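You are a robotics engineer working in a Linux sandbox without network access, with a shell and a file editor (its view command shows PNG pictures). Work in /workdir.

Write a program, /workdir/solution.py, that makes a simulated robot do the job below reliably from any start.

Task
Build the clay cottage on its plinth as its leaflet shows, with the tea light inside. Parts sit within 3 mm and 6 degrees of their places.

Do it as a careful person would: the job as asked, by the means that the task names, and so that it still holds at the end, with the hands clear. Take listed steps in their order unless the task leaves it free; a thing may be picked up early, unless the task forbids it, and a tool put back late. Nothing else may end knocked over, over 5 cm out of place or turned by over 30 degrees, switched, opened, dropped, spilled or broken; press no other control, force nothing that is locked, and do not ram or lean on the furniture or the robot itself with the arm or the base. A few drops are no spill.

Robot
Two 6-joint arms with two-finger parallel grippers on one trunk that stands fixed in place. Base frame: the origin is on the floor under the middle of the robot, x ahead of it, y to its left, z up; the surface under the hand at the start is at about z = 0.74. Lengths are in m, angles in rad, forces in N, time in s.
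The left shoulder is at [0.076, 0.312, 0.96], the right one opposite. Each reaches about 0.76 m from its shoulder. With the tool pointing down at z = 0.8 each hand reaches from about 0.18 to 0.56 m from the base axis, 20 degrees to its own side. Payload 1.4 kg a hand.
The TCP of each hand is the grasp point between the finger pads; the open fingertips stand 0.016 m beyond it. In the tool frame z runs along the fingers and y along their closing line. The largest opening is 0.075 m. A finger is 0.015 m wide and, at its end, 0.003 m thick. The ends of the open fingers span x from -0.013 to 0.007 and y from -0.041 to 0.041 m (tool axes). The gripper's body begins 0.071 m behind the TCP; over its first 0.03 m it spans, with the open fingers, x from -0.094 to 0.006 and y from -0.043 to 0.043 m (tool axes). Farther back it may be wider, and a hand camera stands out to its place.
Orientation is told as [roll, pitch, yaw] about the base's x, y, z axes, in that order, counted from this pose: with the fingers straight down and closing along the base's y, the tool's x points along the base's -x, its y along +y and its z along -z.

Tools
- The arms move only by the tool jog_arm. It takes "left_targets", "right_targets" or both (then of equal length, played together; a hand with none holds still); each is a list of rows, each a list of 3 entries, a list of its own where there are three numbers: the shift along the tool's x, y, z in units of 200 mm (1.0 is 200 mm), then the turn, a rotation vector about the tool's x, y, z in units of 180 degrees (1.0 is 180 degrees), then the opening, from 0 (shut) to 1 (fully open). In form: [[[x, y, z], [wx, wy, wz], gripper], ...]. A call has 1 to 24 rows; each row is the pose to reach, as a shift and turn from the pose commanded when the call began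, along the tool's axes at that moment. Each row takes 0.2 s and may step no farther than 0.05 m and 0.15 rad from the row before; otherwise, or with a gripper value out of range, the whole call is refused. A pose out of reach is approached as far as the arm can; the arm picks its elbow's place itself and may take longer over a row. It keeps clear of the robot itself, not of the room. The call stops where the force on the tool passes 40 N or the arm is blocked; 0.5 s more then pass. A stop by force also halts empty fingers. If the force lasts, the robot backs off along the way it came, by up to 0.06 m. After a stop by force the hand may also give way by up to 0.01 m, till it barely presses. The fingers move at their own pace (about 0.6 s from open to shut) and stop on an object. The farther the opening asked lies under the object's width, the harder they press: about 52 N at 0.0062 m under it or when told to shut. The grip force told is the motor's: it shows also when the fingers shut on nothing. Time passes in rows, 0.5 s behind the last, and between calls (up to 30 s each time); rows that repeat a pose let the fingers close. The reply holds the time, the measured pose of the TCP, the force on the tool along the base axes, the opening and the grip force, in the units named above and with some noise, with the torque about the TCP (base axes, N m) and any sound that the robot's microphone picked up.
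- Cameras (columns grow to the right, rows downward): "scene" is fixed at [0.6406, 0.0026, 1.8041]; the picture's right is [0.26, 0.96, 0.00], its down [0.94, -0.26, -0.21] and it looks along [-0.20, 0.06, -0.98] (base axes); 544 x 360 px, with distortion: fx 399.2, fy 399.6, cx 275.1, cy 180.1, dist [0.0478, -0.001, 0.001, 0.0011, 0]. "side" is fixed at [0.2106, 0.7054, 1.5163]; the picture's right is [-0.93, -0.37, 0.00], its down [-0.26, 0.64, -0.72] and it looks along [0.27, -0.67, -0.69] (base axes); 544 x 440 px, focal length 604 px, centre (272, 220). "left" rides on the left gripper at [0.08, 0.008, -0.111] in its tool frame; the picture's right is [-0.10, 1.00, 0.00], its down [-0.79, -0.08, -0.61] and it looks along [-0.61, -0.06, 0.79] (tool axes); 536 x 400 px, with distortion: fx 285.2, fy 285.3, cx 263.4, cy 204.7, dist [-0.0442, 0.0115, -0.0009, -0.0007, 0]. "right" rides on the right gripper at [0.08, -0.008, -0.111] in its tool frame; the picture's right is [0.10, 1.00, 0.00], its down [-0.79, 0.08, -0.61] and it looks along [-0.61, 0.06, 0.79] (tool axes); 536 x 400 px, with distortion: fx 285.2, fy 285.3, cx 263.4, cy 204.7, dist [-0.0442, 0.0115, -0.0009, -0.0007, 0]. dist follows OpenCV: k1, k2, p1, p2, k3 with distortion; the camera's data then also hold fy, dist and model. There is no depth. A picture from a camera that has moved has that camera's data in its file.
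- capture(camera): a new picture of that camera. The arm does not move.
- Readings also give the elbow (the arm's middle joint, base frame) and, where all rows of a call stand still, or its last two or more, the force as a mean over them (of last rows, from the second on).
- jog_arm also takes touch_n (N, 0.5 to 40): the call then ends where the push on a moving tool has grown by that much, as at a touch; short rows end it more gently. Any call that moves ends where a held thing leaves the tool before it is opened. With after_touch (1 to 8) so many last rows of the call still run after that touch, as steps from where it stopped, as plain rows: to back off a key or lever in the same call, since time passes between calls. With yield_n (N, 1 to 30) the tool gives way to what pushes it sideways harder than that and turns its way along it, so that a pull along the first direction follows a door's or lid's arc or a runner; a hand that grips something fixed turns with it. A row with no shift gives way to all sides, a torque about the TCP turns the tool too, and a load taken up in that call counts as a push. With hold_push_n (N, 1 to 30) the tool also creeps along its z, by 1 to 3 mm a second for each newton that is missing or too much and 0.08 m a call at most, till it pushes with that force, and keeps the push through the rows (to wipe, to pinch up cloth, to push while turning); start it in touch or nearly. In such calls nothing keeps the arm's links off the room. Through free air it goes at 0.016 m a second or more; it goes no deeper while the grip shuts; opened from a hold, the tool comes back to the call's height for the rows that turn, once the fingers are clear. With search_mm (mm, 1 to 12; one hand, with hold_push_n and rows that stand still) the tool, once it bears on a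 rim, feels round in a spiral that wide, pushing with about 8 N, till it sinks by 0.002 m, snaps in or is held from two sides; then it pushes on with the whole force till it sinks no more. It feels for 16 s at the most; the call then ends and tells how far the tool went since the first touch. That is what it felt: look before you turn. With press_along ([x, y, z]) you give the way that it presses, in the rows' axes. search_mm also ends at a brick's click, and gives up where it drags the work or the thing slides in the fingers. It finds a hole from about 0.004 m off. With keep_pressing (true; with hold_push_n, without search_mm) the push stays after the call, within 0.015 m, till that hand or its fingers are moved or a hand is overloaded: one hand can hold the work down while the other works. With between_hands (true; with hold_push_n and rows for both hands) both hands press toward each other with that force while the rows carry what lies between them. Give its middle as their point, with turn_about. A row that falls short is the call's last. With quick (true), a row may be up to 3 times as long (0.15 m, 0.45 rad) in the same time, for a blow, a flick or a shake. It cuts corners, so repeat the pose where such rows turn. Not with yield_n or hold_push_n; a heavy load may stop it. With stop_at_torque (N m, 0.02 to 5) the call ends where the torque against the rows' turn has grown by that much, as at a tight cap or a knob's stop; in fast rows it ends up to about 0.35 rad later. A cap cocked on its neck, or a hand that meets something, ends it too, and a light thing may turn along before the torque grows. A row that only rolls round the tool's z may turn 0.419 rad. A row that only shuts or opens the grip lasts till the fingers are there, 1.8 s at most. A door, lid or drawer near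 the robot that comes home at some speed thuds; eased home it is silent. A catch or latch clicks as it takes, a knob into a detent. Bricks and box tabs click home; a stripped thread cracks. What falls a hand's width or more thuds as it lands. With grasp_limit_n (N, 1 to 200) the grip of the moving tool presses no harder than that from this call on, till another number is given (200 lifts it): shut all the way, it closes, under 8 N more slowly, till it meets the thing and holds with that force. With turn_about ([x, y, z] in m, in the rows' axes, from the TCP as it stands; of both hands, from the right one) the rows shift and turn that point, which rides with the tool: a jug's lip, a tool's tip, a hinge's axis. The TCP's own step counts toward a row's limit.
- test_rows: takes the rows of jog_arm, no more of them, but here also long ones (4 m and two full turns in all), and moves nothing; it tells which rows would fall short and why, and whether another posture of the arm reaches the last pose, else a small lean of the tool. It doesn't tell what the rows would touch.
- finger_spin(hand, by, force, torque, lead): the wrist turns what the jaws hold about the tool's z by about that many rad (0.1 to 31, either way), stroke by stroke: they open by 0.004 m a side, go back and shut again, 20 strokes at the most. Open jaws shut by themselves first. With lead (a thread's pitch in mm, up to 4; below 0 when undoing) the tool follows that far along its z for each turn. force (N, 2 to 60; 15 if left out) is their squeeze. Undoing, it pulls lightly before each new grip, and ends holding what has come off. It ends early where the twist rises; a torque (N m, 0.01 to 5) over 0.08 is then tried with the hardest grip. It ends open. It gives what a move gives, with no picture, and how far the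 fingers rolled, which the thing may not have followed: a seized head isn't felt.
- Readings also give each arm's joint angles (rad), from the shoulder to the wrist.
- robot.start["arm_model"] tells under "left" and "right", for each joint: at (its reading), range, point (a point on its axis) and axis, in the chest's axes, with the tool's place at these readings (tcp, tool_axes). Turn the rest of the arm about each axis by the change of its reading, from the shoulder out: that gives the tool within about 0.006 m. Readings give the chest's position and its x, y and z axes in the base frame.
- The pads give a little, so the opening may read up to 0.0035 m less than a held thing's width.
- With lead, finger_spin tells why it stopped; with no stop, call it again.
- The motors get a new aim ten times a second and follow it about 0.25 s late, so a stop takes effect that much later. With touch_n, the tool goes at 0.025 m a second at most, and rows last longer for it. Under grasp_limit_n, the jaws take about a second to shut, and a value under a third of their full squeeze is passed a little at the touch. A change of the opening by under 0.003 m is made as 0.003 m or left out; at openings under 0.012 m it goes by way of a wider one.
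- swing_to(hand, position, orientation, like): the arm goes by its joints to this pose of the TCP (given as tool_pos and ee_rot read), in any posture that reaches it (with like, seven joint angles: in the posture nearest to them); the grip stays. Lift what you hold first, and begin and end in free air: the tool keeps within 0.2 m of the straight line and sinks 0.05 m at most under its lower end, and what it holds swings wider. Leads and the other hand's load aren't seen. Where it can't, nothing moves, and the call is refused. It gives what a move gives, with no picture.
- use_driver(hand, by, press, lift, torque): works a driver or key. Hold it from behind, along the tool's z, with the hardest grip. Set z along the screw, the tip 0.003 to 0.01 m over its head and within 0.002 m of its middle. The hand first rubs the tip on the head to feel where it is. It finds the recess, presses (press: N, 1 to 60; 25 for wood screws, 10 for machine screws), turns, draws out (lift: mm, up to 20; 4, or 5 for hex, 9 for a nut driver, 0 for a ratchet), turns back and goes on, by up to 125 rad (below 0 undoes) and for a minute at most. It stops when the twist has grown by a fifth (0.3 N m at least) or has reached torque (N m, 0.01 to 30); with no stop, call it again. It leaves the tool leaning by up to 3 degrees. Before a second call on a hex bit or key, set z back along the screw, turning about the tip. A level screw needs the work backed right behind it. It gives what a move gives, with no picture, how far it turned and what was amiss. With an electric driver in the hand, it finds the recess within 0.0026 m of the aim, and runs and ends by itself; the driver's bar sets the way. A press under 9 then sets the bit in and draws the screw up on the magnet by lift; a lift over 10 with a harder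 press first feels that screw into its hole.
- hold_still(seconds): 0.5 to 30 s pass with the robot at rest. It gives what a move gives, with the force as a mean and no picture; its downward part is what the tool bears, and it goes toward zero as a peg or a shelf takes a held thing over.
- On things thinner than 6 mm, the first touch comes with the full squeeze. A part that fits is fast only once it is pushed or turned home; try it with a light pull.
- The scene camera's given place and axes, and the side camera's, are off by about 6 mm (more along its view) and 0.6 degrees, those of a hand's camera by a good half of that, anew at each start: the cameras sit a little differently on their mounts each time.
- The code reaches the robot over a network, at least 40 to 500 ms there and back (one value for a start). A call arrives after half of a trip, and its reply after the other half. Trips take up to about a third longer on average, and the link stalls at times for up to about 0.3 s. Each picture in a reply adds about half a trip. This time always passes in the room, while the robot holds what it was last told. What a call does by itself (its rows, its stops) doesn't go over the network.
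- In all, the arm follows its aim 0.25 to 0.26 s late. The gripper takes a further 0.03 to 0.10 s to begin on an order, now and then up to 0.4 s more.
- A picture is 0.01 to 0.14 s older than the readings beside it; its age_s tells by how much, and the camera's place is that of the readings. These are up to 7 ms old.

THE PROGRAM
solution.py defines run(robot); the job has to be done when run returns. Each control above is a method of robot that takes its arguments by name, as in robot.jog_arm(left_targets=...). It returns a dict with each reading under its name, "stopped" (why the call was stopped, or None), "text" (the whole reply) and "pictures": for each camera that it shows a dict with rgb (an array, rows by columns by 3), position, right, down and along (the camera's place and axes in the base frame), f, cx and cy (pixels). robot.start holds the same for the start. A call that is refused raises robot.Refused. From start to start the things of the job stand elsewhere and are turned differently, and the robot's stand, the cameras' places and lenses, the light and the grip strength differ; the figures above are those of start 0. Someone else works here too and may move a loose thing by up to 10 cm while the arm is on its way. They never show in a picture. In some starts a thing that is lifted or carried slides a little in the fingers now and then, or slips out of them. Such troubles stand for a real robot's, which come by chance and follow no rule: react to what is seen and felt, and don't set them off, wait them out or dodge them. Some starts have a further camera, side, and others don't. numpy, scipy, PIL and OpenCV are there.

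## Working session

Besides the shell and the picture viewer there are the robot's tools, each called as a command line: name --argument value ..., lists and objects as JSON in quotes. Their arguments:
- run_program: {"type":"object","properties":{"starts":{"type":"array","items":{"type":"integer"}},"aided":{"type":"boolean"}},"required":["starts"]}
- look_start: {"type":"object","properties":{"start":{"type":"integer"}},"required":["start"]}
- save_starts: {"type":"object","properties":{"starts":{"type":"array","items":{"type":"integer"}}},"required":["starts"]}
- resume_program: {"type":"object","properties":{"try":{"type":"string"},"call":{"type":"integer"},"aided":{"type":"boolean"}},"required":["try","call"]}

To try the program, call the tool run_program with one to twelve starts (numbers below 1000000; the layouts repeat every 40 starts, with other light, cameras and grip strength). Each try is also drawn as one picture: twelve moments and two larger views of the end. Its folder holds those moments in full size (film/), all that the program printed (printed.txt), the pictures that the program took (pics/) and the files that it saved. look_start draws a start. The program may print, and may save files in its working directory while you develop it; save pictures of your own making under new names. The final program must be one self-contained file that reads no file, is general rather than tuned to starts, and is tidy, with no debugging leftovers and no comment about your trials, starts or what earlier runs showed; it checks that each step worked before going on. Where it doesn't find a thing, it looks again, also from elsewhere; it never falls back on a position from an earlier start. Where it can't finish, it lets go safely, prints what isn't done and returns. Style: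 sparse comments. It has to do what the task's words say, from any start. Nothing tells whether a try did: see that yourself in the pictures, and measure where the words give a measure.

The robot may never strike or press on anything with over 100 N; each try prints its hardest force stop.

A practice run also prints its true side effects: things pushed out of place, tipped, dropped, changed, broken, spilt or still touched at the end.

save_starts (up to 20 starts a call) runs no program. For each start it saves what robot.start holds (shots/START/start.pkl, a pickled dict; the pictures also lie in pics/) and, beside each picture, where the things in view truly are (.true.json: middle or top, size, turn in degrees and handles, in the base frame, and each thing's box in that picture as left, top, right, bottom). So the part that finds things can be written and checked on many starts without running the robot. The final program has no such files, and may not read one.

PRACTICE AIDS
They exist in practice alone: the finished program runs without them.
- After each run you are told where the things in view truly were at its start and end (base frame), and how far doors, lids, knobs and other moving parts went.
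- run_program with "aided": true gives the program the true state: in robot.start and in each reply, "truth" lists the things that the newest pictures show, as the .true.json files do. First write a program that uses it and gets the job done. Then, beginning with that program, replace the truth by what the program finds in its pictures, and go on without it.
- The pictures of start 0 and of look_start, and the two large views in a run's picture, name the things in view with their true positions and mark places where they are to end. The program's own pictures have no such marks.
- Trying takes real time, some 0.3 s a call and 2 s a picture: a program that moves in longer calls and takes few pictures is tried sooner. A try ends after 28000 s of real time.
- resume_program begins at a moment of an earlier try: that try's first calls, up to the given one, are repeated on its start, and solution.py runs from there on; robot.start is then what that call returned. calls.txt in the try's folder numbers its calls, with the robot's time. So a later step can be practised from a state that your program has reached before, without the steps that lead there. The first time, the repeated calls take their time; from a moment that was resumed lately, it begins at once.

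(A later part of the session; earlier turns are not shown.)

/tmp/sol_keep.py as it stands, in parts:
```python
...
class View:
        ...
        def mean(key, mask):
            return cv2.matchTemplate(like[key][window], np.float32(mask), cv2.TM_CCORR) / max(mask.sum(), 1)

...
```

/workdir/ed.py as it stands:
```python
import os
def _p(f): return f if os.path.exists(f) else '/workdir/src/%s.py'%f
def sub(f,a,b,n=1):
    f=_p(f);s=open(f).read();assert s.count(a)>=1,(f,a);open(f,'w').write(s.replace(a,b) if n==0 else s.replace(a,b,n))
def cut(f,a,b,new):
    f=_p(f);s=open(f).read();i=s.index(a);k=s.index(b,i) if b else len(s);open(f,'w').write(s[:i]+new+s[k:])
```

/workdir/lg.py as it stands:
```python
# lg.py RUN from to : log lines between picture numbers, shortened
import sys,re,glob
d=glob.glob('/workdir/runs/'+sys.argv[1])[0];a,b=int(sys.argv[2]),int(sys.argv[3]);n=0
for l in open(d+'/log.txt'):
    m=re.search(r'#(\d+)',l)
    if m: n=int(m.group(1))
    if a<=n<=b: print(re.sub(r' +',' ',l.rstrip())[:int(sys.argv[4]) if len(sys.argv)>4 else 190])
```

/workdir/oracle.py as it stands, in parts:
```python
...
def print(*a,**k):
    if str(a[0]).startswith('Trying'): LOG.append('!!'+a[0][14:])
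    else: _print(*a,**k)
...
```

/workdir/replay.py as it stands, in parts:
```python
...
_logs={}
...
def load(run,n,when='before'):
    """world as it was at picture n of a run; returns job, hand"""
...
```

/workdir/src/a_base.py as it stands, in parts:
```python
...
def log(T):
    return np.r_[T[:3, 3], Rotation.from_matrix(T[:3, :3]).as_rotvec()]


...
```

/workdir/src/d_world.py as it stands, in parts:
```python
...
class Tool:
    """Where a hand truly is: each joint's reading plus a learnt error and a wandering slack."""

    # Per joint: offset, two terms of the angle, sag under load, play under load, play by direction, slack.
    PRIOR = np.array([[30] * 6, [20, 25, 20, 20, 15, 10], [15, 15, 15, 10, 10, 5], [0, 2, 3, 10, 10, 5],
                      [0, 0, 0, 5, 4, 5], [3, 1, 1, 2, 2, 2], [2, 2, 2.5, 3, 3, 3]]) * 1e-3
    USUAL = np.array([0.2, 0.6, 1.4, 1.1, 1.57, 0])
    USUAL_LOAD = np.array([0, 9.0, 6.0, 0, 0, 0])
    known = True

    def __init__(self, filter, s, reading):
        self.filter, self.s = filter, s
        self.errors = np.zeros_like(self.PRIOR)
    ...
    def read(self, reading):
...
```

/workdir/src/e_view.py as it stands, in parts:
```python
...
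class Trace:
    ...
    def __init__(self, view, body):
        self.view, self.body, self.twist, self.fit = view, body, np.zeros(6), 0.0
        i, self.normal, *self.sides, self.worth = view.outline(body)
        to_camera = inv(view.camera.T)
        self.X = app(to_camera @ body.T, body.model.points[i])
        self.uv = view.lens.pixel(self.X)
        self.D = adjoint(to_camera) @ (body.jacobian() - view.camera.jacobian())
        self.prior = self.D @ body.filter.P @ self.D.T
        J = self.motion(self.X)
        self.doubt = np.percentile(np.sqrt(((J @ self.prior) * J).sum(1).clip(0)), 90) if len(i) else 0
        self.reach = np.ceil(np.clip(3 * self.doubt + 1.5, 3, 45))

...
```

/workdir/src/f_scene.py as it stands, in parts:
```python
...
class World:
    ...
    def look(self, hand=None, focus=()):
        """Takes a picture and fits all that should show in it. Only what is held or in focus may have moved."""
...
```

View /workdir/v/b.png

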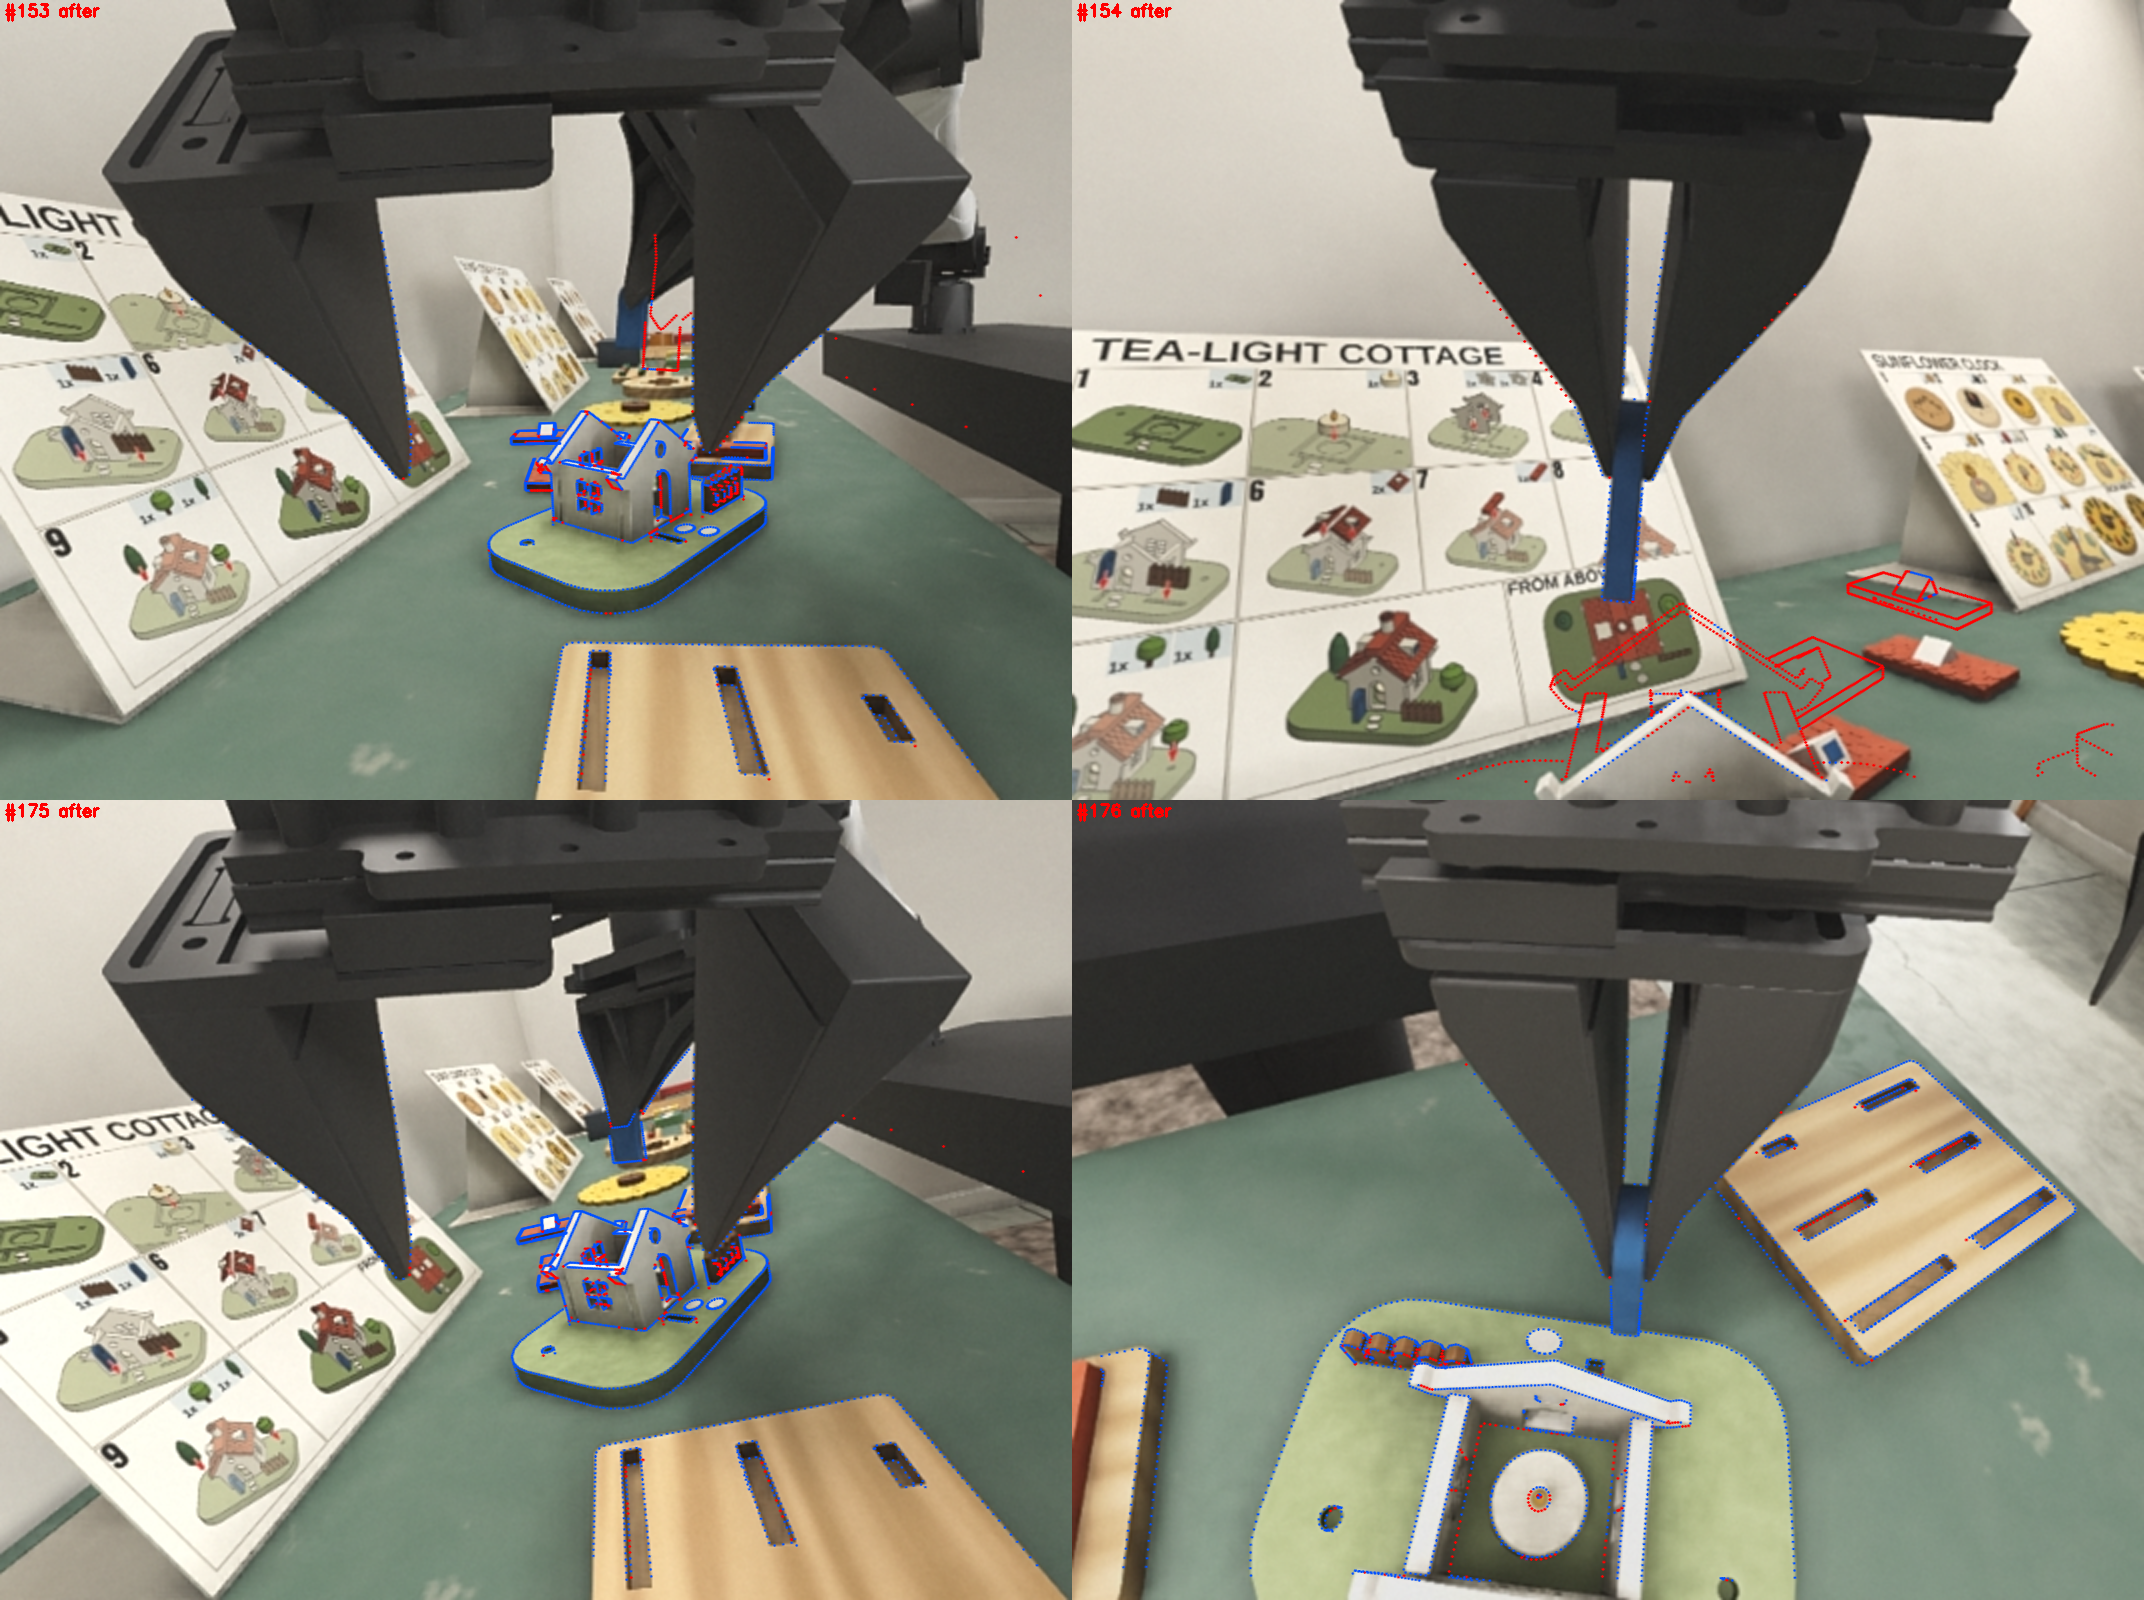

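```bash
cd /workdir && cat > t.py <<'E'
exec(open('replay.py').read())
np.set_printoptions(precision=0,suppress=True,linewidth=200)
run='029_start104'
L=pickle.load(open(f'runs/{run}/log.pkl','rb'))
for e in L:
    if e['side']=='right' and e['n']<200:
        b,a=e['before']['tools'][1],e['after']['tools'][1]
        print(e['n'],np.round(a['reading']*100),'err',(a['q']-a['reading'])*1e3,'chg',((a['q']-a['reading'])-(b['q']-b['reading']))*1e3)
for n in (140,146,200,len(L)):
    e=[x for x in L if x['n']>=n][0];print(n);print(e['after']['tools'][1]['errors']*1e3)
E
python3 t.py | awk 'NR<22 || NR>60 || 1' | cut -c1-150 | tail -100
```

```text
43 [ 24.   5. 227.  45.  96. -88.] err [-52.  72. -56. 133. -21. -32.] chg [ 0. -0.  0. -0.  0.  0.]
50 [ 25.   5. 227.  45.  96. -88.] err [-52.  71. -57. 137. -21. -33.] chg [ 0. -1.  1.  0. -0.  0.]
52 [ 25.   5. 227.  45.  96. -88.] err [-51.  69. -55. 136. -20. -32.] chg [-0. -1.  1.  0.  0.  0.]
54 [ 25.   5. 227.  45.  96. -88.] err [-52.  68. -54. 135. -20. -32.] chg [-0. -1.  0. -0.  0.  0.]
56 [ 25.   5. 227.  45.  96. -88.] err [-52.  68. -54. 135. -20. -32.] chg [ 0. -0.  0. -0.  0.  0.]
58 [ 25.   5. 227.  45.  96. -88.] err [-52.  67. -53. 135. -20. -32.] chg [ 0. -0.  0. -0.  0. -0.]
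60 [  19.  100.   73.  126.  111. -100.] err [-42.   7.  41.  88. -12.  -5.] chg [-9. -8. 29. 58. 16. 17.]
66 [  18.  100.   71.  126.  111. -100.] err [-40.   4.  36.  87. -12.  -5.] chg [ 2. -3. -5. -1.  0. -0.]
68 [  18.  100.   71.  126.  111. -100.] err [-40.   5.  35.  88. -12.  -5.] chg [ 0. -0. -0.  0.  0. -0.]
70 [  18.  100.   71.  126.  111. -100.] err [-40.   5.  35.  88. -12.  -5.] chg [ 0.  0. -1.  0.  0.  0.]
72 [  18.  100.   71.  126.  111. -100.] err [-40.   5.  35.  88. -12.  -5.] chg [ 0.  0. -0. -0.  0.  0.]
74 [  18.  100.   71.  126.  111. -100.] err [-40.   5.  35.  87. -11.  -5.] chg [ 0.  0.  0. -1.  0.  0.]
76 [ 30.   7. 217.  56. 127.  34.] err [-49.  55. -38. 125. -11. -22.] chg [-12.   9.  -2.  25.  16. -16.]
82 [ 30.   7. 217.  56. 127.  34.] err [-50.  56. -38. 123. -12. -21.] chg [-2.  1.  0. -2. -1.  0.]
84 [ 30.   7. 217.  56. 127.  34.] err [-50.  57. -38. 123. -12. -22.] chg [-0.  1. -0.  0. -1. -0.]
86 [ 31.   7. 217.  56. 127.  34.] err [-51.  57. -38. 124. -12. -22.] chg [-0.  0. -0.  0.  0. -0.]
88 [ 31.   7. 217.  56. 127.  34.] err [-51.  57. -39. 124. -13. -22.] chg [-0.  0. -1.  1. -0. -0.]
90 [ 31.   7. 217.  56. 127.  34.] err [-51.  57. -39. 124. -12. -22.] chg [ 0.  0. -0. -0. -0. -0.]
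92 [ 31.   7. 217.  56. 127.  34.] err [-51.  58. -39. 124. -13. -23.] chg [ 0.  0. -0.  0. -0. -0.]
94 [ 31.   7. 217.  56. 127.  34.] err [-51.  58. -39. 124. -13. -23.] chg [-0.  0. -0.  0. -0. -0.]
96 [ 31.   7. 217.  56. 127.  34.] err [-51.  58. -40. 125. -13. -23.] chg [ 0.  0. -0.  0. -0. -0.]
98 [ 31.   7. 217.  56. 127.  35.] err [-51.  58. -40. 125. -13. -23.] chg [-0.  0. -0.  0.  0.  0.]
100 [ 31.   7. 217.  56. 127.  35.] err [-51.  58. -40. 125. -13. -23.] chg [ 0.  0. -0.  0. -0.  0.]
102 [ 31.   7. 217.  56. 127.  35.] err [-51.  58. -40. 125. -13. -23.] chg [ 0.  0. -0.  0. -0. -0.]
104 [ 16. -13. 235.  56. 123.  34.] err [-46.  62. -33. 114. -12. -19.] chg [-8. -2.  7. -9. 13.  0.]
110 [ 16. -13. 236.  55. 123.  34.] err [-47.  61. -31. 112. -12. -19.] chg [-0. -1.  2. -2. -0. -0.]
112 [ 16. -13. 236.  55. 123.  34.] err [-48.  61. -31. 113. -13. -20.] chg [-0. -0.  0. -0. -0. -0.]
114 [ 16. -13. 236.  55. 123.  34.] err [-48.  60. -31. 113. -13. -20.] chg [ 0. -0.  0. -0. -0.  0.]
116 [ 16. -13. 236.  55. 123.  34.] err [-48.  60. -31. 113. -13. -20.] chg [-0. -0. -0.  0. -0. -0.]
118 [ 16. -13. 236.  55. 123.  34.] err [-48.  60. -31. 113. -12. -20.] chg [ 0.  0. -0.  0.  0. -0.]
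120 [ 16. -13. 236.  55. 123.  34.] err [-48.  60. -31. 113. -12. -20.] chg [-0. -0. -0.  0.  0.  0.]
122 [ 16. -13. 236.  55. 123.  34.] err [-49.  60. -32. 114. -12. -20.] chg [-0.  0. -0.  0. -0.  0.]
124 [  12.   64.  142.  106.   76. -123.] err [-39.  35. -35. 121.  -9.  -0.] chg [  5.  13. -18.  62.  -2.  12.]
130 [  12.   64.  142.  106.   76. -123.] err [-39.  38. -39. 125.  -9.   0.] chg [ 0.  3. -4.  3.  1.  0.]
132 [  12.   64.  142.  106.   76. -123.] err [-39.  40. -42. 127.  -8.  -0.] chg [-0.  1. -2.  2.  0. -0.]
134 [  12.   64.  142.  106.   76. -123.] err [-39.  41. -45. 130.  -8.   0.] chg [-0.  1. -1.  1.  0.  0.]
136 [  12.   64.  142.  106.   76. -123.] err [-39.  42. -47. 131.  -7.   0.] chg [-0.  0. -1.  0.  0.  0.]
138 [  12.   64.  142.  106.   76. -123.] err [-39.  43. -49. 133.  -7.   1.] chg [-0.  0. -1.  1.  0.  0.]
141 [107.  78. 143.  -4. 116. -33.] err [-48.  19.  -3. 140. -22.  -9.] chg [-42.  -8.  31. -15.  -6.   3.]
142 [110.  85. 141.  -8. 117. -34.] err [-47.  25. -13. 148. -21. -10.] chg [-11.   8.  -1.   3.   0.   0.]
143 [111.  89. 144. -18. 114. -37.] err [-48.  24. -16. 154. -21. -10.] chg [-4.  0.  2. -1.  3.  1.]
144 [110.  94. 145. -21. 113. -38.] err [-46.  24. -16. 155. -21.  -9.] chg [-1.  1.  2. -1.  0.  1.]
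145 [111.  94. 144. -21. 113. -38.] err [-46.  24. -16. 156. -21.  -9.] chg [-2.  0.  3.  0.  2.  1.]
146 [110.  73. 128.  17. 113. -38.] err [-41.  30. -17. 146. -17. -11.] chg [-4. -1.  3.  8.  3. -0.]
148 [114.  88.  93. 126. 259. 177.] err [ -32.   25.   -2.   76. -111.  -24.] chg [ 4.  1.  7.  8. 17. -6.]
154 [114.  87.  93. 125. 258. 177.] err [ -31.   25.    9.   92. -118.  -24.] chg [ 3. -2.  5. 11.  5. -3.]
160 [ 94.  17. 207.   5. 103. -55.] err [-51.  24. -21. 157. -26. -14.] chg [-18. -24.  19.  15. -10.  -1.]
162 [ 94.  45. 224. -40. 103. -56.] err [-56.  24. -17. 148. -31. -18.] chg [-15. -11.  19. -10. -10.  -4.]
164 [ 96.  50. 223. -43. 104. -56.] err [-57.  23. -14. 144. -30. -14.] chg [-3.  2.  1.  0.  1. -0.]
166 [ 96.  54. 222. -48. 103. -56.] err [-56.  21. -11. 143. -32. -13.] chg [-1. -1.  2. -3. -1.  0.]
168 [ 96.  29. 216. -19. 103. -56.] err [-48.  29. -20. 147. -27. -11.] chg [ -3. -10.   6.   2.  -1.   3.]
170 [116.  84. 108. 110. 161. -55.] err [-51.  21.   7. 113. -20. -16.] chg [-14.   3.   0.  30.  47.  -1.]
171 [117.  88. 114.  99. 160. -56.] err [-51.  20.   4. 121. -22. -17.] chg [-5.  0. -0. 21. 13. -2.]
172 [117.  92. 117.  92. 158. -57.] err [-51.  18.   7. 117. -25. -17.] chg [-2. -2.  5.  7.  6. -1.]
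173 [117.  95. 119.  86. 158. -57.] err [-52.  16.   9. 115. -28. -17.] chg [-3. -2.  5.  5.  3. -0.]
174 [117.  85.  80. 136. 160. -57.] err [-47.   9.  28. 100. -19. -15.] chg [ -6. -12.  -4.  31.  28.  -0.]
176 [ 102.   79.   98.  112.  165. -157.] err [-46.  11.  23. 101. -25. -18.] chg [-3. -5. 10. 18. 21. -9.]
182 [ 103.   79.   98.  113.  163. -156.] err [-51.  14.  20. 103. -25. -18.] chg [-2. -5. -1. 17. 10. -6.]
184 [ 102.  102.   96.  105.  161. -157.] err [-48.  12.  21. 100. -21. -18.] chg [ 1.  0.  5.  3.  9. -3.]
186 [ 107.   88.  132.   70.  176. -152.] err [-49.  18.  11. 106. -29. -20.] chg [-3. -3. 15.  3. 11. -3.]
188 [ 102.  104.  100.   98.  161. -157.] err [-49.  12.  22.  99. -22. -17.] chg [-2. -4.  3.  9.  4. -4.]
190 [ 102.   91.   94.  119.  162. -157.] err [-47.  10.  26.  98. -21. -17.] chg [-2. -6. -2. 13.  4. -0.]
192 [  59.   34.  182.   55.  124. -139.] err [-54.  28.  -8. 120. -23. -16.] chg [-9.  1.  7.  8. 11. -3.]
193 [120.  65. 137.  91. 231.  77.] err [-58.  17.  11. 101. -32. -23.] chg [-16.  -1.  12.   3.  60.  -6.]
196 [ 47.  86. 101.  98. 161.  32.] err [-52.  10.  20.  98. -24. -17.] chg [-4. -1. -2.  4. 13.  1.]
197 [ 47. 109.  81. 110. 161.  32.] err [-53.   7.  34.  93. -22. -17.] chg [-3. -4. -2.  3.  9. -0.]
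198 [ 47. 111.  84. 103. 160.  32.] err [-54.   3.  34.  96. -23. -16.] chg [-1. -4. -3.  3.  4. -1.]
199 [ 47. 114.  87.  97. 160.  32.] err [-51.   4.  31.  96. -24. -15.] chg [ 2. -1. -3. -1.  0.  0.]
140
[[-43.  37. -33.  91. -40. -13.]
 [ 18. -29. -39. -62. -39.  -2.]
 [ 70.   2.  57.  10.   0.   6.]
 [  0.  -1.  -0.   6.  11.   0.]
 [  0.   0.   0.  -7.   5.   3.]
 [ -2.  -1.   2.  -1.   2.  -0.]
 [  3.  11. -14.  42.  -3.   7.]]
146
[[-43.  37. -25.  87. -58. -17.]
 [  9. -20. -36. -67. -67.  -5.]
 [  5.  18.  45.   6.   1.   4.]
 [  0.  -2.   5.   8.  15.   0.]
 [  0.   0.   0.  -9.   8.   3.]
 [ -1.  -2.   1.  -1.   2.  -1.]
 [ -6.   0.   3.   2.   1.   3.]]
200
[[-52.  21.   4.  93. -37. -16.]
 [  9.  -8. -46. -36. -78.   2.]
 [  8.  22.  50.  -0. -38.   4.]
 [  0.  -3.  -1.   8.  22.   0.]
 [  0.   0.   0.  -5. -21.   3.]
 [ -1.  -1.   1.  -0.   0.  -2.]
 [ -1.  -3.  -4.   0.  11.   1.]]
325
[[-53.  20.  11. 102. -31. -12.]
 [ -9.  10. -30. -23. -61.  -1.]
 [ 47. -23.  36.   0. -64.   1.]
 [  0.  -4.   5.   6.  26.   0.]
 [  0.   0.   0.  -3. -16.   2.]
 [ -2.  -1.  -0.  -0.   0.  -0.]
 [  1.   2.   1.   8.  -8.   1.]]
```

```bash
cd /workdir && cat > t.py <<'E'
import pickle,glob,numpy as np
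np.set_printoptions(precision=0,suppress=True,linewidth=200)
E=[];N=[]
for f in sorted(glob.glob('runs/02[4-9]_*/log.pkl')):
    try: L=pickle.load(open(f,'rb'))
    except Exception: continue
    if len(L)<150: continue
    for k in 0,1: E.append(L[-1]['after']['tools'][k]['errors']*1e3);N.append(f[5:17]+'LR'[k])
E=np.array(E);print(len(E))
print('mean\n',E.mean(0));print('sd\n',E.std(0));print('max\n',np.abs(E).max(0))
pickle.dump((E,N),open('v/armerr.pkl','wb'))
s=np.sqrt((E[:,1:3,:5]**2).mean((1,2)));o=np.argsort(-s)
for i in o[:12]: print(N[i],s[i].round(),E[i,0],E[i,1],E[i,2])
print(np.percentile(s,[10,25,50,75,90]))
E
python3 t.py
```

```text
80
mean
 [[-3.  4.  2. 13. -5. -9.]
 [-0. -5. -2. -2. -3. -0.]
 [ 2.  1.  3. -1. -5.  1.]
 [ 0.  1. -0.  5.  1. -0.]
 [ 0.  0.  0.  1.  1. -0.]
 [-3. -1. -1. -0. -0. -1.]
 [-0.  0. -0.  0.  0. -0.]]
sd
 [[23.  6.  9. 39. 27. 38.]
 [ 3.  9.  7.  5.  8.  1.]
 [ 8. 10. 10.  4.  9.  2.]
 [ 0.  2.  2.  3.  5.  0.]
 [ 0.  0.  0.  1.  2.  3.]
 [ 0.  0.  1.  0.  0.  0.]
 [ 1.  1.  1.  2.  1.  1.]]
max
 [[ 54.  20.  25. 109.  96. 102.]
 [  9.  30.  30.  24.  59.   3.]
 [ 45.  32.  37.  14.  65.   6.]
 [  0.   6.   6.  19.  26.   0.]
 [  0.   0.   0.   4.  16.   9.]
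 [  3.   2.   2.   1.   2.   1.]
 [  3.   3.   4.   8.   4.   5.]]
029_start104R 36.0 [-53.  20.  11. 102. -31. -12.] [ -8.  10. -30. -24. -59.  -1.] [ 45. -23.  37.  -1. -65.   1.]
027_start64/L 16.0 [ 25.   0.   9.  12. -20.   2.] [  3. -26.   1.   4.   3.  -1.] [  4.  29. -18.  -3. -24.  -0.]
029_start46/L 14.0 [ 45.   1. -18. -29.  -6.  13.] [ -1. -30.   5.  -3.  -4.  -0.] [ 1. 32. -7. -2. -1.  0.]
027_start64/R 13.0 [-51.  12.  19. 109. -20.  -6.] [ -3.  -1. -27. -18.   1.  -0.] [20.  3. 11. -7. 14.  0.]
025_start24/R 13.0 [-47.  13.  19. 105. -23.  -8.] [ -4.   6. -23. -13.  -5.  -2.] [  9. -17.  24.  -3.   8.  -0.]
025_start25/L 13.0 [-19.  17.   0.  77.  22.  44.] [-5.  4. -7. -5. -2. -0.] [  8. -23.  30.  -1.  -7.   2.]
029_start48/L 13.0 [-27.   9.  -1.  71.  25.  31.] [ -7. -16.  -7.  -7.  -6.  -1.] [10. -2. 31. -8. -8.  5.]
027_start45/L 12.0 [ 28.  -4.  -0. -67.   2.  26.] [  1. -12. -11. -10.  -7.  -0.] [ -2.  -3.  28. -10.  -8.   1.]
024_start20/L 11.0 [-17.  -6.  25.  16. -22.  10.] [  9.  15. -11.  -5.   7.  -0.] [ -3. -20. -13.  14.  -6.   0.]
029_start50/R 11.0 [ -3.   6.  -9. -21.  36. -23.] [ -2. -17.  10.  19.  -2.  -2.] [ -6.  18.  -3. -10.   3.  -0.]
024_start16/R 9.0 [ 54.  -6.  -2. -62.  34.  -6.] [ -1. -23.  -1.  -8.  -0.  -1.] [-7. 13. -4.  7. -1.  2.]
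025_start30/L 9.0 [-3. 14. -6. 51.  9. 12.] [ -7. -16.   4.  -4.   3.  -0.] [ 6.  6. 20. -3.  2.  5.]
[ 3.  4.  6.  8. 11.]
```

```bash
cd /workdir && cat > t.py <<'E'
import pickle,sys,numpy as np
np.set_printoptions(precision=0,suppress=True,linewidth=200)
for run in '029_start104','027_start64':
  L=pickle.load(open(f'runs/{run}/log.pkl','rb'));print(run)
  for e in L:
    if e['side']=='right' and e['n']<45:
        b,a=e['before']['tools'][1],e['after']['tools'][1];cam=[v for k,v in e['after']['frames'].items() if k.startswith('right')][0][1]
        print(e['n'],np.round(a['reading']*100),'err',(a['q']-a['reading'])*1e3,'sin',a['errors'][1]*1e3,'slack',a['errors'][-1]*1e3,'cam',cam[:3,3]*1e3)
E
python3 t.py | cut -c1-220; python3 lg.py 029_start104 4 24 200
```

```text
029_start104
8 [ 82.  33. 163.  95. 150.  77.] err [ 26.  42.  20. -42.  36.  10.] sin [ 6. -7.  2.  3. -1.  1.] slack [ 0.  0.  0. -0.  0.  0.] cam [  80.   -8. -108.]
9 [ 78.  35. 176.  52. 140. -93.] err [ 29.  26.  36. -34.  35.  14.] sin [ 7. -5.  4.  2. -1.  1.] slack [ 0.  0.  0. -0.  0.  0.] cam [  72.   -4. -105.]
10 [105.  66. 129.  88. 165.  62.] err [ 31.  25.  35. -33.  34.  16.] sin [ 7. -5.  4.  2. -1.  1.] slack [ 0.  0.  0. -0.  0.  0.] cam [  72.   -4. -105.]
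14 [  -7.   76.  120.   82.  112. -117.] err [-4.  6. 19. 18. 20. 72.] sin [ 29. -50. -23. -25.   0. -26.] slack [-0. -1.  1.  4. -0.  2.] cam [  72.   -4. -105.]
16 [ 90.  78. 119. 103. 159.  28.] err [ -3.  23.  10.  40. -14.  15.] sin [ 18. -24. -44. -10.  -7. -16.] slack [-2.  2.  3.  3. -0. -1.] cam [  72.   -4. -105.]
18 [ 57.  83. 108.  75. 152.  16.] err [-44.  12.  14.  91. -13. -19.] sin [ 32. -35. -65. -38.  -9.  -8.] slack [-22.  -5.   7.  29.  12. -15.] cam [  72.   -4. -105.]
26 [ 24.   5. 227.  45.  96. -88.] err [-55.  73. -56. 132. -22. -32.] sin [ 20. -39. -61. -89.  -7.   1.] slack [-23.   4.  12.  23.   5. -17.] cam [  72.   -5. -105.]
33 [ 24.   5. 227.  45.  96. -88.] err [-53.  72. -56. 132. -22. -32.] sin [ 20. -38. -60. -91.  -7.   2.] slack [-22.   4.  10.  22.   5. -17.] cam [  72.   -5. -105.]
35 [ 24.   5. 227.  45.  96. -88.] err [-53.  73. -56. 133. -22. -32.] sin [ 20. -38. -58. -93.  -8.   2.] slack [-22.   4.  10.  21.   5. -17.] cam [  72.   -5. -105.]
37 [ 24.   5. 227.  45.  96. -88.] err [-53.  73. -57. 133. -21. -32.] sin [ 20. -38. -57. -94.  -8.   2.] slack [-22.   3.   9.  21.   5. -16.] cam [  72.   -5. -105.]
39 [ 24.   5. 227.  45.  96. -88.] err [-53.  73. -56. 133. -21. -32.] sin [ 19. -38. -56. -95.  -8.   2.] slack [-22.   3.   8.  20.   5. -16.] cam [  72.   -5. -105.]
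41 [ 24.   5. 227.  45.  96. -88.] err [-52.  72. -56. 133. -21. -32.] sin [ 19. -38. -56. -96.  -9.   2.] slack [-21.   3.   8.  19.   5. -15.] cam [  72.   -5. -105.]
43 [ 24.   5. 227.  45.  96. -88.] err [-52.  72. -56. 133. -21. -32.] sin [ 19. -37. -55. -97.  -9.   2.] slack [-21.   3.   7.  19.   5. -15.] cam [  72.   -5. -105.]
027_start64
8 [ 87.  49. 133. 117. 134. -95.] err [-38.  34. -13. 115. -18. -26.] sin [-8. -2.  0.  3.  1.  2.] slack [-1.  1. -1. 10. -2. -2.] cam [  83.  -11. -118.]
9 [ 85.  50. 149.  89. 157.  61.] err [-47.  34. -15. 114. -23. -37.] sin [-12.  -2.  -1.   1.  -2.   0.] slack [-0.  0. -0.  0. -1. -0.] cam [  78.   -8. -115.]
10 [ 90.  66. 127.  85. 132. -57.] err [-48.  27.  -6. 119. -20. -29.] sin [-11.  -9.  -8.  -7.  -1.  -1.] slack [-0. -0.  0.  3. -0.  0.] cam [  78.   -8. -115.]
12 [ 35.  71. 133. 137. 170. 187.] err [-49.  16.   2.  96. -16. -19.] sin [-3. -2.  1. -7. -1.  0.] slack [-0.  0. -3. -0.  2.  1.] cam [  79.   -8. -115.]
14 [  -2.   72.  125.   70.  116. -115.] err [-43.   5.  21. 103. -16.  -6.] sin [-4. -1.  7.  1. -3. -2.] slack [ 0. -0. -3. -2.  1.  2.] cam [  79.   -8. -115.]
15 [ 57.  40. 182.  29. 192.  51.] err [-50.  11.  19. 103. -25.  -8.] sin [ -4.  -8.  -5.   6. -10.  -2.] slack [-1.  1. -1. -1. -2.  1.] cam [  79.   -8. -115.]
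21 [ 23.  42. 181.  50.  93. -92.] err [-51.  10.  14. 109. -13.  -8.] sin [ -3. -11. -14.  -4.  -9.  -1.] slack [-0.  0. -1.  1. -1. -1.] cam [  79.   -8. -115.]
27 [ 23.  42. 181.  50.  92. -92.] err [-50.  11.  11. 111. -13.  -8.] sin [ -4. -10. -14.  -5.  -9.  -1.] slack [-0.  0. -2.  2. -1. -1.] cam [  79.   -8. -115.]
29 [ 23.  42. 181.  50.  92. -92.] err [-50.  12.  10. 111. -12.  -8.] sin [ -4. -11. -14.  -5.  -9.  -1.] slack [-0.  0. -2.  2. -1. -1.] cam [  79.   -9. -115.]
31 [ 23.  42. 181.  50.  92. -92.] err [-50.  12.  10. 112. -12.  -8.] sin [ -4. -11. -15.  -7.  -9.  -1.] slack [-0.  0. -2.  2. -1. -1.] cam [  79.   -9. -115.]
33 [ 23.  42. 181.  50.  92. -92.] err [-50.  12.  10. 112. -12.  -8.] sin [ -4. -11. -16.  -7.  -9.  -1.] slack [ 0.  0. -2.  2. -1. -1.] cam [  79.   -9. -115.]
35 [ 23.  42. 181.  50.  92. -92.] err [-50.  12.  10. 113. -12.  -8.] sin [ -4. -11. -16.  -8.  -9.  -1.] slack [ 0.  0. -2.  2. -0. -2.] cam [  79.   -9. -115.]
37 [ 19.  44. 179.  55.  89. -98.] err [-46.  12.   9. 113. -11.  -8.] sin [ -4. -11. -16.  -9.  -9.  -1.] slack [-0.  0. -2.  2. -0. -1.] cam [  79.   -9. -115.]
43 [-92.  11. 163. 109. 159.   1.] err [-38.  16.  13. 108. -17.  -7.] sin [ -4. -10. -16.  -9. -10.  -0.] slack [ 0.  0. -0.  0. -0. -0.] cam [  79.   -9. -115.]
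 27 #5 L PL:1013/0.96/1.00 MOVED PL[3.0 4.3 -0.1 -0.1 -0.1 -0.2] MOVED SB[6.3 -0.1 -0.1 -0.0 -0.1 -0.0] MOVED PB[4.6 1.0 0.4 0.0 0.0 -0.3] MOVED tea[-0.5 -5.7 -0.2 -0.0 -0.0 0.0] MOVED r1[5.2 -1.0 -0.
 32 #6 L PL:789/0.94/1.00 MOVED PL[-0.1 1.8 -0.2 -0.1 -0.0 -0.1] MOVED SB[1.8 1.6 -0.2 -0.1 0.0 0.0] MOVED PB[1.2 1.1 -0.2 -0.0 -0.0 -0.2] MOVED tea[1.7 -1.8 -0.0 -0.0 -0.0 -0.0] MOVED r1[1.9 0.6 -0.1
 37 #7 L PL:818/0.93/1.00 MOVED PL[0.2 3.6 -0.1 -0.0 -0.0 -0.0] MOVED SB[3.2 1.4 -0.1 0.0 -0.0 0.0] MOVED PB[2.8 2.7 -0.0 -0.0 -0.0 -0.1] MOVED tea[2.0 -3.0 0.0 -0.0 -0.0 0.0] MOVED r1[3.4 2.1 0.0 -0.
 50 #8 R rid:250/0.06/0.67 SB:411/0.25/0.48 gD:340/0.35/0.52 gW:366/0.09/0.34 w1:210/0.22/0.21 w2:226/0.02/0.21 fen:152/0.27/1.00 PL:901/0.34/0.98 tea:148/0.12/0.00 r1:104/0.22/0.32
 59 #9 R SB:351/0.32/0.60 gD:220/0.30/0.95 gW:211/0.11/0.47 w1:222/0.30/1.00 w2:244/0.30/0.71 fen:245/0.30/1.00 PL:946/0.11/0.99
 65 #10 R PL:740/0.19/0.98 SB:351/0.27/0.52 gW:292/0.02/0.18 w1:202/0.08/0.28 fen:160/0.19/0.96 tea:114/0.08/0.00
 74 LOCATE slotted board True
 79 #11 L SB:348/0.86/1.00
 79 found slotted board [348. 306. 754.] -86
 79 LOCATE peg board True
 90 #12 L PB:197/0.92/1.00
 90 found peg board [ 313. -191. 755.] -100
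 90 LOCATE tea light True
 94 #13 L tea:160/0.95/0.98
 94 found tea light [519. 33. 740.] 0
 94 LOCATE roof 1 True
 102 #14 R PL:247/0.20/0.86 SB:242/0.45/0.70 gW:209/0.33/0.90 w1:106/0.04/1.00 w2:192/0.20/0.70 r1:322/0.98/0.94 r2:311/0.24/0.31 fen:194/0.04/1.00 MOVED PL[3.4 0.5 0.1 -0.0 -0.0 -0.5] MOVED SB[2.5 -0
 102 found roof 1 [ 545. -252. 739.] -90
 102 LOCATE roof 2 True
 108 #15 L PL:126/0.99/1.00 r2:292/0.94/0.94
 108 found roof 2 [489. -98. 740.] -173
 108 SLIDE plinth [316. 66.] -146 by [ 46. -34.] 107
 136 GRASP plinth right cost 0.1 pitch 7 [316. 66. 754.] take [ 2. 12. 8.]
 140 #16 R to[-5.8 -7.8 -92.8 -0.9 3.2 -0.0] lag[-0.5 0.5 -0.4] PL:733/0.09/0.98 SB:288/0.31/0.70 w1:164/0.20/0.33 fen:156/0.38/0.71 MOVED r1[1.4 -3.3 -0.7 -0.2 0.7 1.4]
 140 TROUBLE in grasp the plinth is not where it was
 149 LOCATE plinth True
 155 #17 L PL:695/0.94/1.00 r1:381/0.25/0.52
 155 found plinth [316. 65. 754.] -146
 155 LOCATE tea light True
 169 #18 R PL:50/0.89/1.00 tea:156/0.10/1.00 MOVED PL[-2.6 -0.0 -0.1 0.0 0.0 0.4] MOVED SB[-1.7 0.6 -0.1 0.0 -0.0 0.4] MOVED PB[-2.2 3.5 0.0 -0.0 -0.0 0.4] MOVED tea[2.3 2.9 0.0 -0.0 -0.0 -0.0] MOVED 
 177 #19 S PL:1145/0.93/1.00 MOVED PB[-0.8 2.1 0.0 0.0 -0.0 0.3] MOVED r1[-3.1 -3.4 -0.7 -0.3 0.0 0.6] MOVED r2[-2.0 -1.0 0.1 -0.0 0.0 0.2]
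 185 #20 L PL:12/1.00/1.00 tea:158/0.96/0.99 MOVED r1[-1.0 -1.1 1.7 -0.2 -0.2 0.2]
 185 found tea light [520. 34. 740.] 0
 185 SLIDE plinth [319. 68.] -145 by [ 83. -20.] 23
 185 GRASP plinth left cost 0.1 pitch 7 [319. 68. 754.] take [ 2. 12. 8.]
 210 #21 L to[-14.0 0.3 -96.1 0.0 -0.4 -0.1] lag[ 1.4 -0.4 -1. ] PL:755/0.94/1.00
 213 #22 L to[-6.5 -0.0 -44.5 -0.1 -0.3 -0.0] lag[ 3. -0.8 3.4] PL:705/0.95/1.00
 214 #23 L to[-2.9 0.1 -23.4 0.0 -0.0 -0.0] lag[ 2. -1.4 4. ] PL:672/0.93/1.00
 216 #24 L to[-0.6 -1.0 -0.5 0.2 -0.1 0.1] lag[ 2. -2.5 3.2] PL:576/0.95/1.00
 218 SHUT PL [0.8 0.1 0.4] [-0.3 -1.5 -0.2]
 218 gripped 56.2 of 56.4
 228 DRAG 0/2.3/z0.0 9/2.7/z0.7 17/3.0/z-0.4 27/3.1/z-0.3 38/3.2/z-0.3 49/3.3/z-0.5 58/3.5/z-1.2 69/3.5/z-0.9 79/3.6/z-1.7
 230 OPEN PL [ 1.6 -1. 0.3] [-0.8 0. -0. ]
 233 LOCATE plinth True
```

```bash
cd /workdir && cat dev2.py | head -30; cat > lock.py <<'E'
# lock.py : first look of each arm, with the arm's error set to a large random one
exec(open('/workdir/replay.py').read())
import sys,time
rng=np.random.default_rng(1);res=[]
runs=sorted(glob.glob('runs/02[79]_*/log.pkl'))[int(sys.argv[1])::2]
for f in runs:
    run=f.split('/')[1];L=pickle.load(open(f,'rb'));_logs.clear();_logs[run]=L
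    for k,side in enumerate(('left','right')):
        e=[x for x in L if x['side']==side][0];true=L[-1]['after']['tools'][k]['errors'][0]
        out=[]
        for trial in range(3):
            j,h,_=load(run,e['n']);w=j.world;t=h.tool
            w.filter.P[t.at,t.at]=np.diag(Tool.PRIOR.ravel()**2)
            if trial: t.errors=t.errors.copy();t.errors[0]=true-rng.choice((-1,1),6)*rng.uniform(0.5,1,6)*np.array([55,15,20,115,90,100])*1e-3;t.read(t.reading)
            t0=time.process_time();v=w.look(h,[w.plinth]);m=v.found[w.plinth]
            tot=sum(x.worth for x in v.found.values());gd=sum(x.worth for x in v.found.values() if x.good)
            out.append('%.2f/%.2f/%.1fs'%(m.fit,gd/max(tot,1),time.process_time()-t0));res.append((trial,m.good))
        if any(float(o[:4])<0.75 for o in out): print(run,side,*out,flush=True)
print([np.mean([g for t,g in res if (t>0)==b]) for b in (False,True)],len(res))
E
(python3 lock.py 0 > v/l0.txt & python3 lock.py 1 > v/l1.txt; wait); tail -n 4 v/l0.txt v/l1.txt
```

```text
import pickle,json,glob,time,sys
from mont import mont
from lay import truth
for f in ['src/a_base.py','src/b_geo.py','src/c_kit.py']: exec(compile(open('/workdir/'+f).read(),f,'exec'))
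np.set_printoptions(precision=3,suppress=True,linewidth=190)
TN={'cottage plinth':'plinth','battery tea light':'tea light','side wall':'wall','clay fence':'fence','clay door':'door','roof half':'roof','roof ridge':'ridge','poplar tree':'poplar'}
def tpose(t):
    n=TN.get(t['name'],t['name']);z={'plinth':0.754,'slotted board':0.7545,'peg board':0.7545}.get(n,t['foot_top_z'][0])
    return n,pose((*t['centre'][:2],z),rz(t['yaw']*DEG))
def titems(s): return [tpose(t) for v in truth(s%40).values() for t in v if TN.get(t['name'],t['name']) in MODELS]
def campose(p):
    u,_,v=np.linalg.svd(np.c_[p['right'],p['down'],p['along']]);return pose(p['position'],u@v)
def loadpic(f):
    p=json.load(open(f[:-4]+'.json'));p['rgb']=cv2.imread(f)[...,::-1].copy();return p
def runpics(d): return [(f.split('_')[-1][:-4],loadpic(f)) for f in sorted(glob.glob(d+'/pics/*.png'))[4:]]
def start(s): return pickle.load(open(f'/workdir/shots/{s}/start.pkl','rb'))
MATN='DARK LAWN WHITE WOOD TILE BLUE BROWN FIR LIME STONE FLAME CREAM CLOTH'.split()
for f in ['src/d_world.py','src/e_view.py']: exec(compile(open('/workdir/'+f).read(),f,'exec'))
def overlay(v,scale=2,flip=True,only=None):
    v.refresh();im=cv2.resize(np.uint8(v.image[...,::-1]),None,fx=scale,fy=scale,interpolation=cv2.INTER_CUBIC)
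    for b,T in zip(v.shown,v.drawn):
        if only and b not in only: continue
        i,n,mat,be,co,wo=v.outline(b)
        if not len(i): continue
        uv=v.lens.pixel(app(T,b.model.points[i]));o,w=v.crossings(uv,n,3,mat,be,co);ok=((w>0.15)&(np.abs(o)<1.1)).any(1)
        for u,k in zip(v.lens.bend(uv),ok): cv2.circle(im,tuple(np.int32(((u+0.5)*scale-0.5)*16)),13,(255,0,255) if k else (0,0,255),-1,cv2.LINE_AA,4) if not k else cv2.circle(im,tuple(np.int32(((u+0.5)*scale-0.5)*16)),10,(255,80,0),-1,cv2.LINE_AA,4)
    return im[::-1,::-1].copy() if flip else im
def fmt(found): return ' '.join('%s:%d/%.2f/%.2f'%(b.name[:7],m.edges,m.fit,m.fill) for b,m in found.items() if m.edges>=12)
def rect(pic,T,x0,x1,y0,y1,res=0.1,step=5):
    lens=Lens(pic);X,Y=np.meshgrid(np.arange(x0,x1,res),np.arange(y1,y0,-res));P=app(T,np.stack([X,Y,0*X],-1)*MM)
==> v/l0.txt <==
029_start76 left 0.87/1.00/0.4s 0.22/0.46/2.4s 0.87/1.00/0.5s
029_start76 right 0.91/1.00/0.5s 0.25/0.13/2.0s 0.18/0.00/4.3s
029_start94 left 0.91/1.00/0.6s 0.11/0.33/2.9s 0.91/1.00/0.7s
[np.float64(0.9583333333333334), np.float64(0.2916666666666667)] 72

==> v/l1.txt <==
029_start46 right 0.95/1.00/0.3s 0.14/0.00/1.3s 0.28/0.00/2.4s
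029_start81 left 0.91/1.00/0.3s 0.31/0.00/1.8s 0.93/1.00/0.4s
029_start81 right 0.02/0.14/4.7s 0.00/0.00/1.6s 0.02/0.00/1.6s
[np.float64(0.9583333333333334), np.float64(0.3958333333333333)] 72
```

```bash
cd /workdir && python3 - <<'E'
from ed import *
sub('d_world','PRIOR = np.array([[30] * 6, ','PRIOR = np.array([[28, 16, 18, 45, 35, 45], ')
sub('e_view','3 * self.doubt + 1.5, 3, 45)','3 * self.doubt + 1.5, 3, 100)')
E
(python3 lock.py 0 > v/l0.txt & python3 lock.py 1 > v/l1.txt; wait); tail -n 30 v/l0.txt v/l1.txt
```

```text
==> v/l0.txt <==
027_start108 left 0.88/1.00/0.7s 0.33/0.00/3.6s 0.30/0.44/2.7s
027_start108 right 0.93/1.00/0.6s 0.37/0.45/2.3s 0.92/1.00/2.9s
027_start37 left 0.91/1.00/0.6s 0.27/0.49/3.3s 0.35/0.44/2.5s
027_start45 left 0.93/1.00/0.6s 0.32/0.01/7.6s 0.09/0.00/3.9s
027_start45 right 0.92/1.00/0.5s 0.24/0.46/2.3s 0.93/1.00/0.6s
027_start54 left 0.84/1.00/0.5s 0.27/0.05/2.3s 0.83/1.00/0.5s
027_start54 right 0.92/0.99/0.5s 0.15/0.00/3.3s 0.63/0.99/3.0s
027_start64 left 0.89/1.00/0.7s 0.90/1.00/0.7s 0.21/0.56/3.1s
027_start64 right 0.92/0.98/1.1s 0.13/0.00/1.1s 0.94/1.00/0.5s
027_start71 left 0.93/0.94/0.5s 0.23/0.39/5.4s 0.21/0.49/3.4s
027_start71 right 0.96/0.96/1.0s 0.19/0.00/3.1s 0.96/0.96/0.9s
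029_start104 right 0.39/0.26/9.9s 0.95/0.94/2.0s 0.32/0.62/7.4s
029_start148 right 0.88/1.00/0.6s 0.24/0.53/2.9s 0.15/0.31/2.6s
029_start44 left 0.92/1.00/0.4s 0.38/0.59/3.4s 0.93/1.00/0.5s
029_start44 right 0.93/1.00/0.6s 0.93/1.00/0.8s 0.40/0.54/3.5s
029_start48 left 0.86/1.00/0.7s 0.39/0.27/6.7s 0.12/0.45/6.6s
029_start48 right 0.88/0.99/0.7s 0.87/0.99/0.7s 0.37/0.52/2.8s
029_start76 left 0.87/1.00/0.5s 0.22/0.46/2.8s 0.88/1.00/0.6s
029_start76 right 0.90/1.00/0.6s 0.93/1.00/0.6s 0.23/0.00/3.8s
029_start94 left 0.91/1.00/0.7s 0.16/0.33/3.3s 0.91/1.00/0.8s
[np.float64(0.9583333333333334), np.float64(0.4583333333333333)] 72

==> v/l1.txt <==
027_start36 left 0.88/1.00/0.7s 0.33/0.54/2.8s 0.31/0.00/5.6s
027_start36 right 0.90/1.00/0.8s 0.22/0.00/2.0s 0.34/0.51/5.9s
027_start41 right 0.91/1.00/0.7s 0.91/1.00/0.9s 0.25/0.00/5.4s
027_start49 left 0.90/1.00/0.6s 0.90/1.00/0.5s 0.37/0.50/2.4s
027_start49 right 0.91/1.00/0.5s 0.21/0.30/3.3s 0.33/0.11/2.2s
027_start57 left 0.91/1.00/0.5s 0.91/1.00/0.5s 0.36/0.30/4.9s
027_start57 right 0.89/1.00/0.8s 0.37/0.00/1.8s 0.38/0.57/3.6s
027_start70 right 0.94/1.00/0.6s 0.19/0.00/5.8s 0.95/1.00/0.5s
027_start83 left 0.93/1.00/0.5s 0.94/1.00/0.4s 0.34/0.00/1.1s
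027_start83 right 0.92/1.00/0.6s 0.28/0.42/2.9s 0.16/0.00/1.2s
029_start42 right 0.94/1.00/0.4s 0.22/0.00/2.1s 0.27/0.00/1.6s
029_start46 left 0.92/1.00/0.5s 0.13/0.16/3.4s 0.19/0.52/3.1s
029_start46 right 0.95/1.00/0.4s 0.18/0.09/2.0s 0.95/1.00/0.5s
029_start81 left 0.92/1.00/0.5s 0.30/0.00/2.6s 0.92/1.00/0.4s
029_start81 right 0.01/0.09/8.5s 0.00/0.00/2.0s 0.01/0.00/2.0s
[np.float64(0.9583333333333334), np.float64(0.5208333333333334)] 72
```

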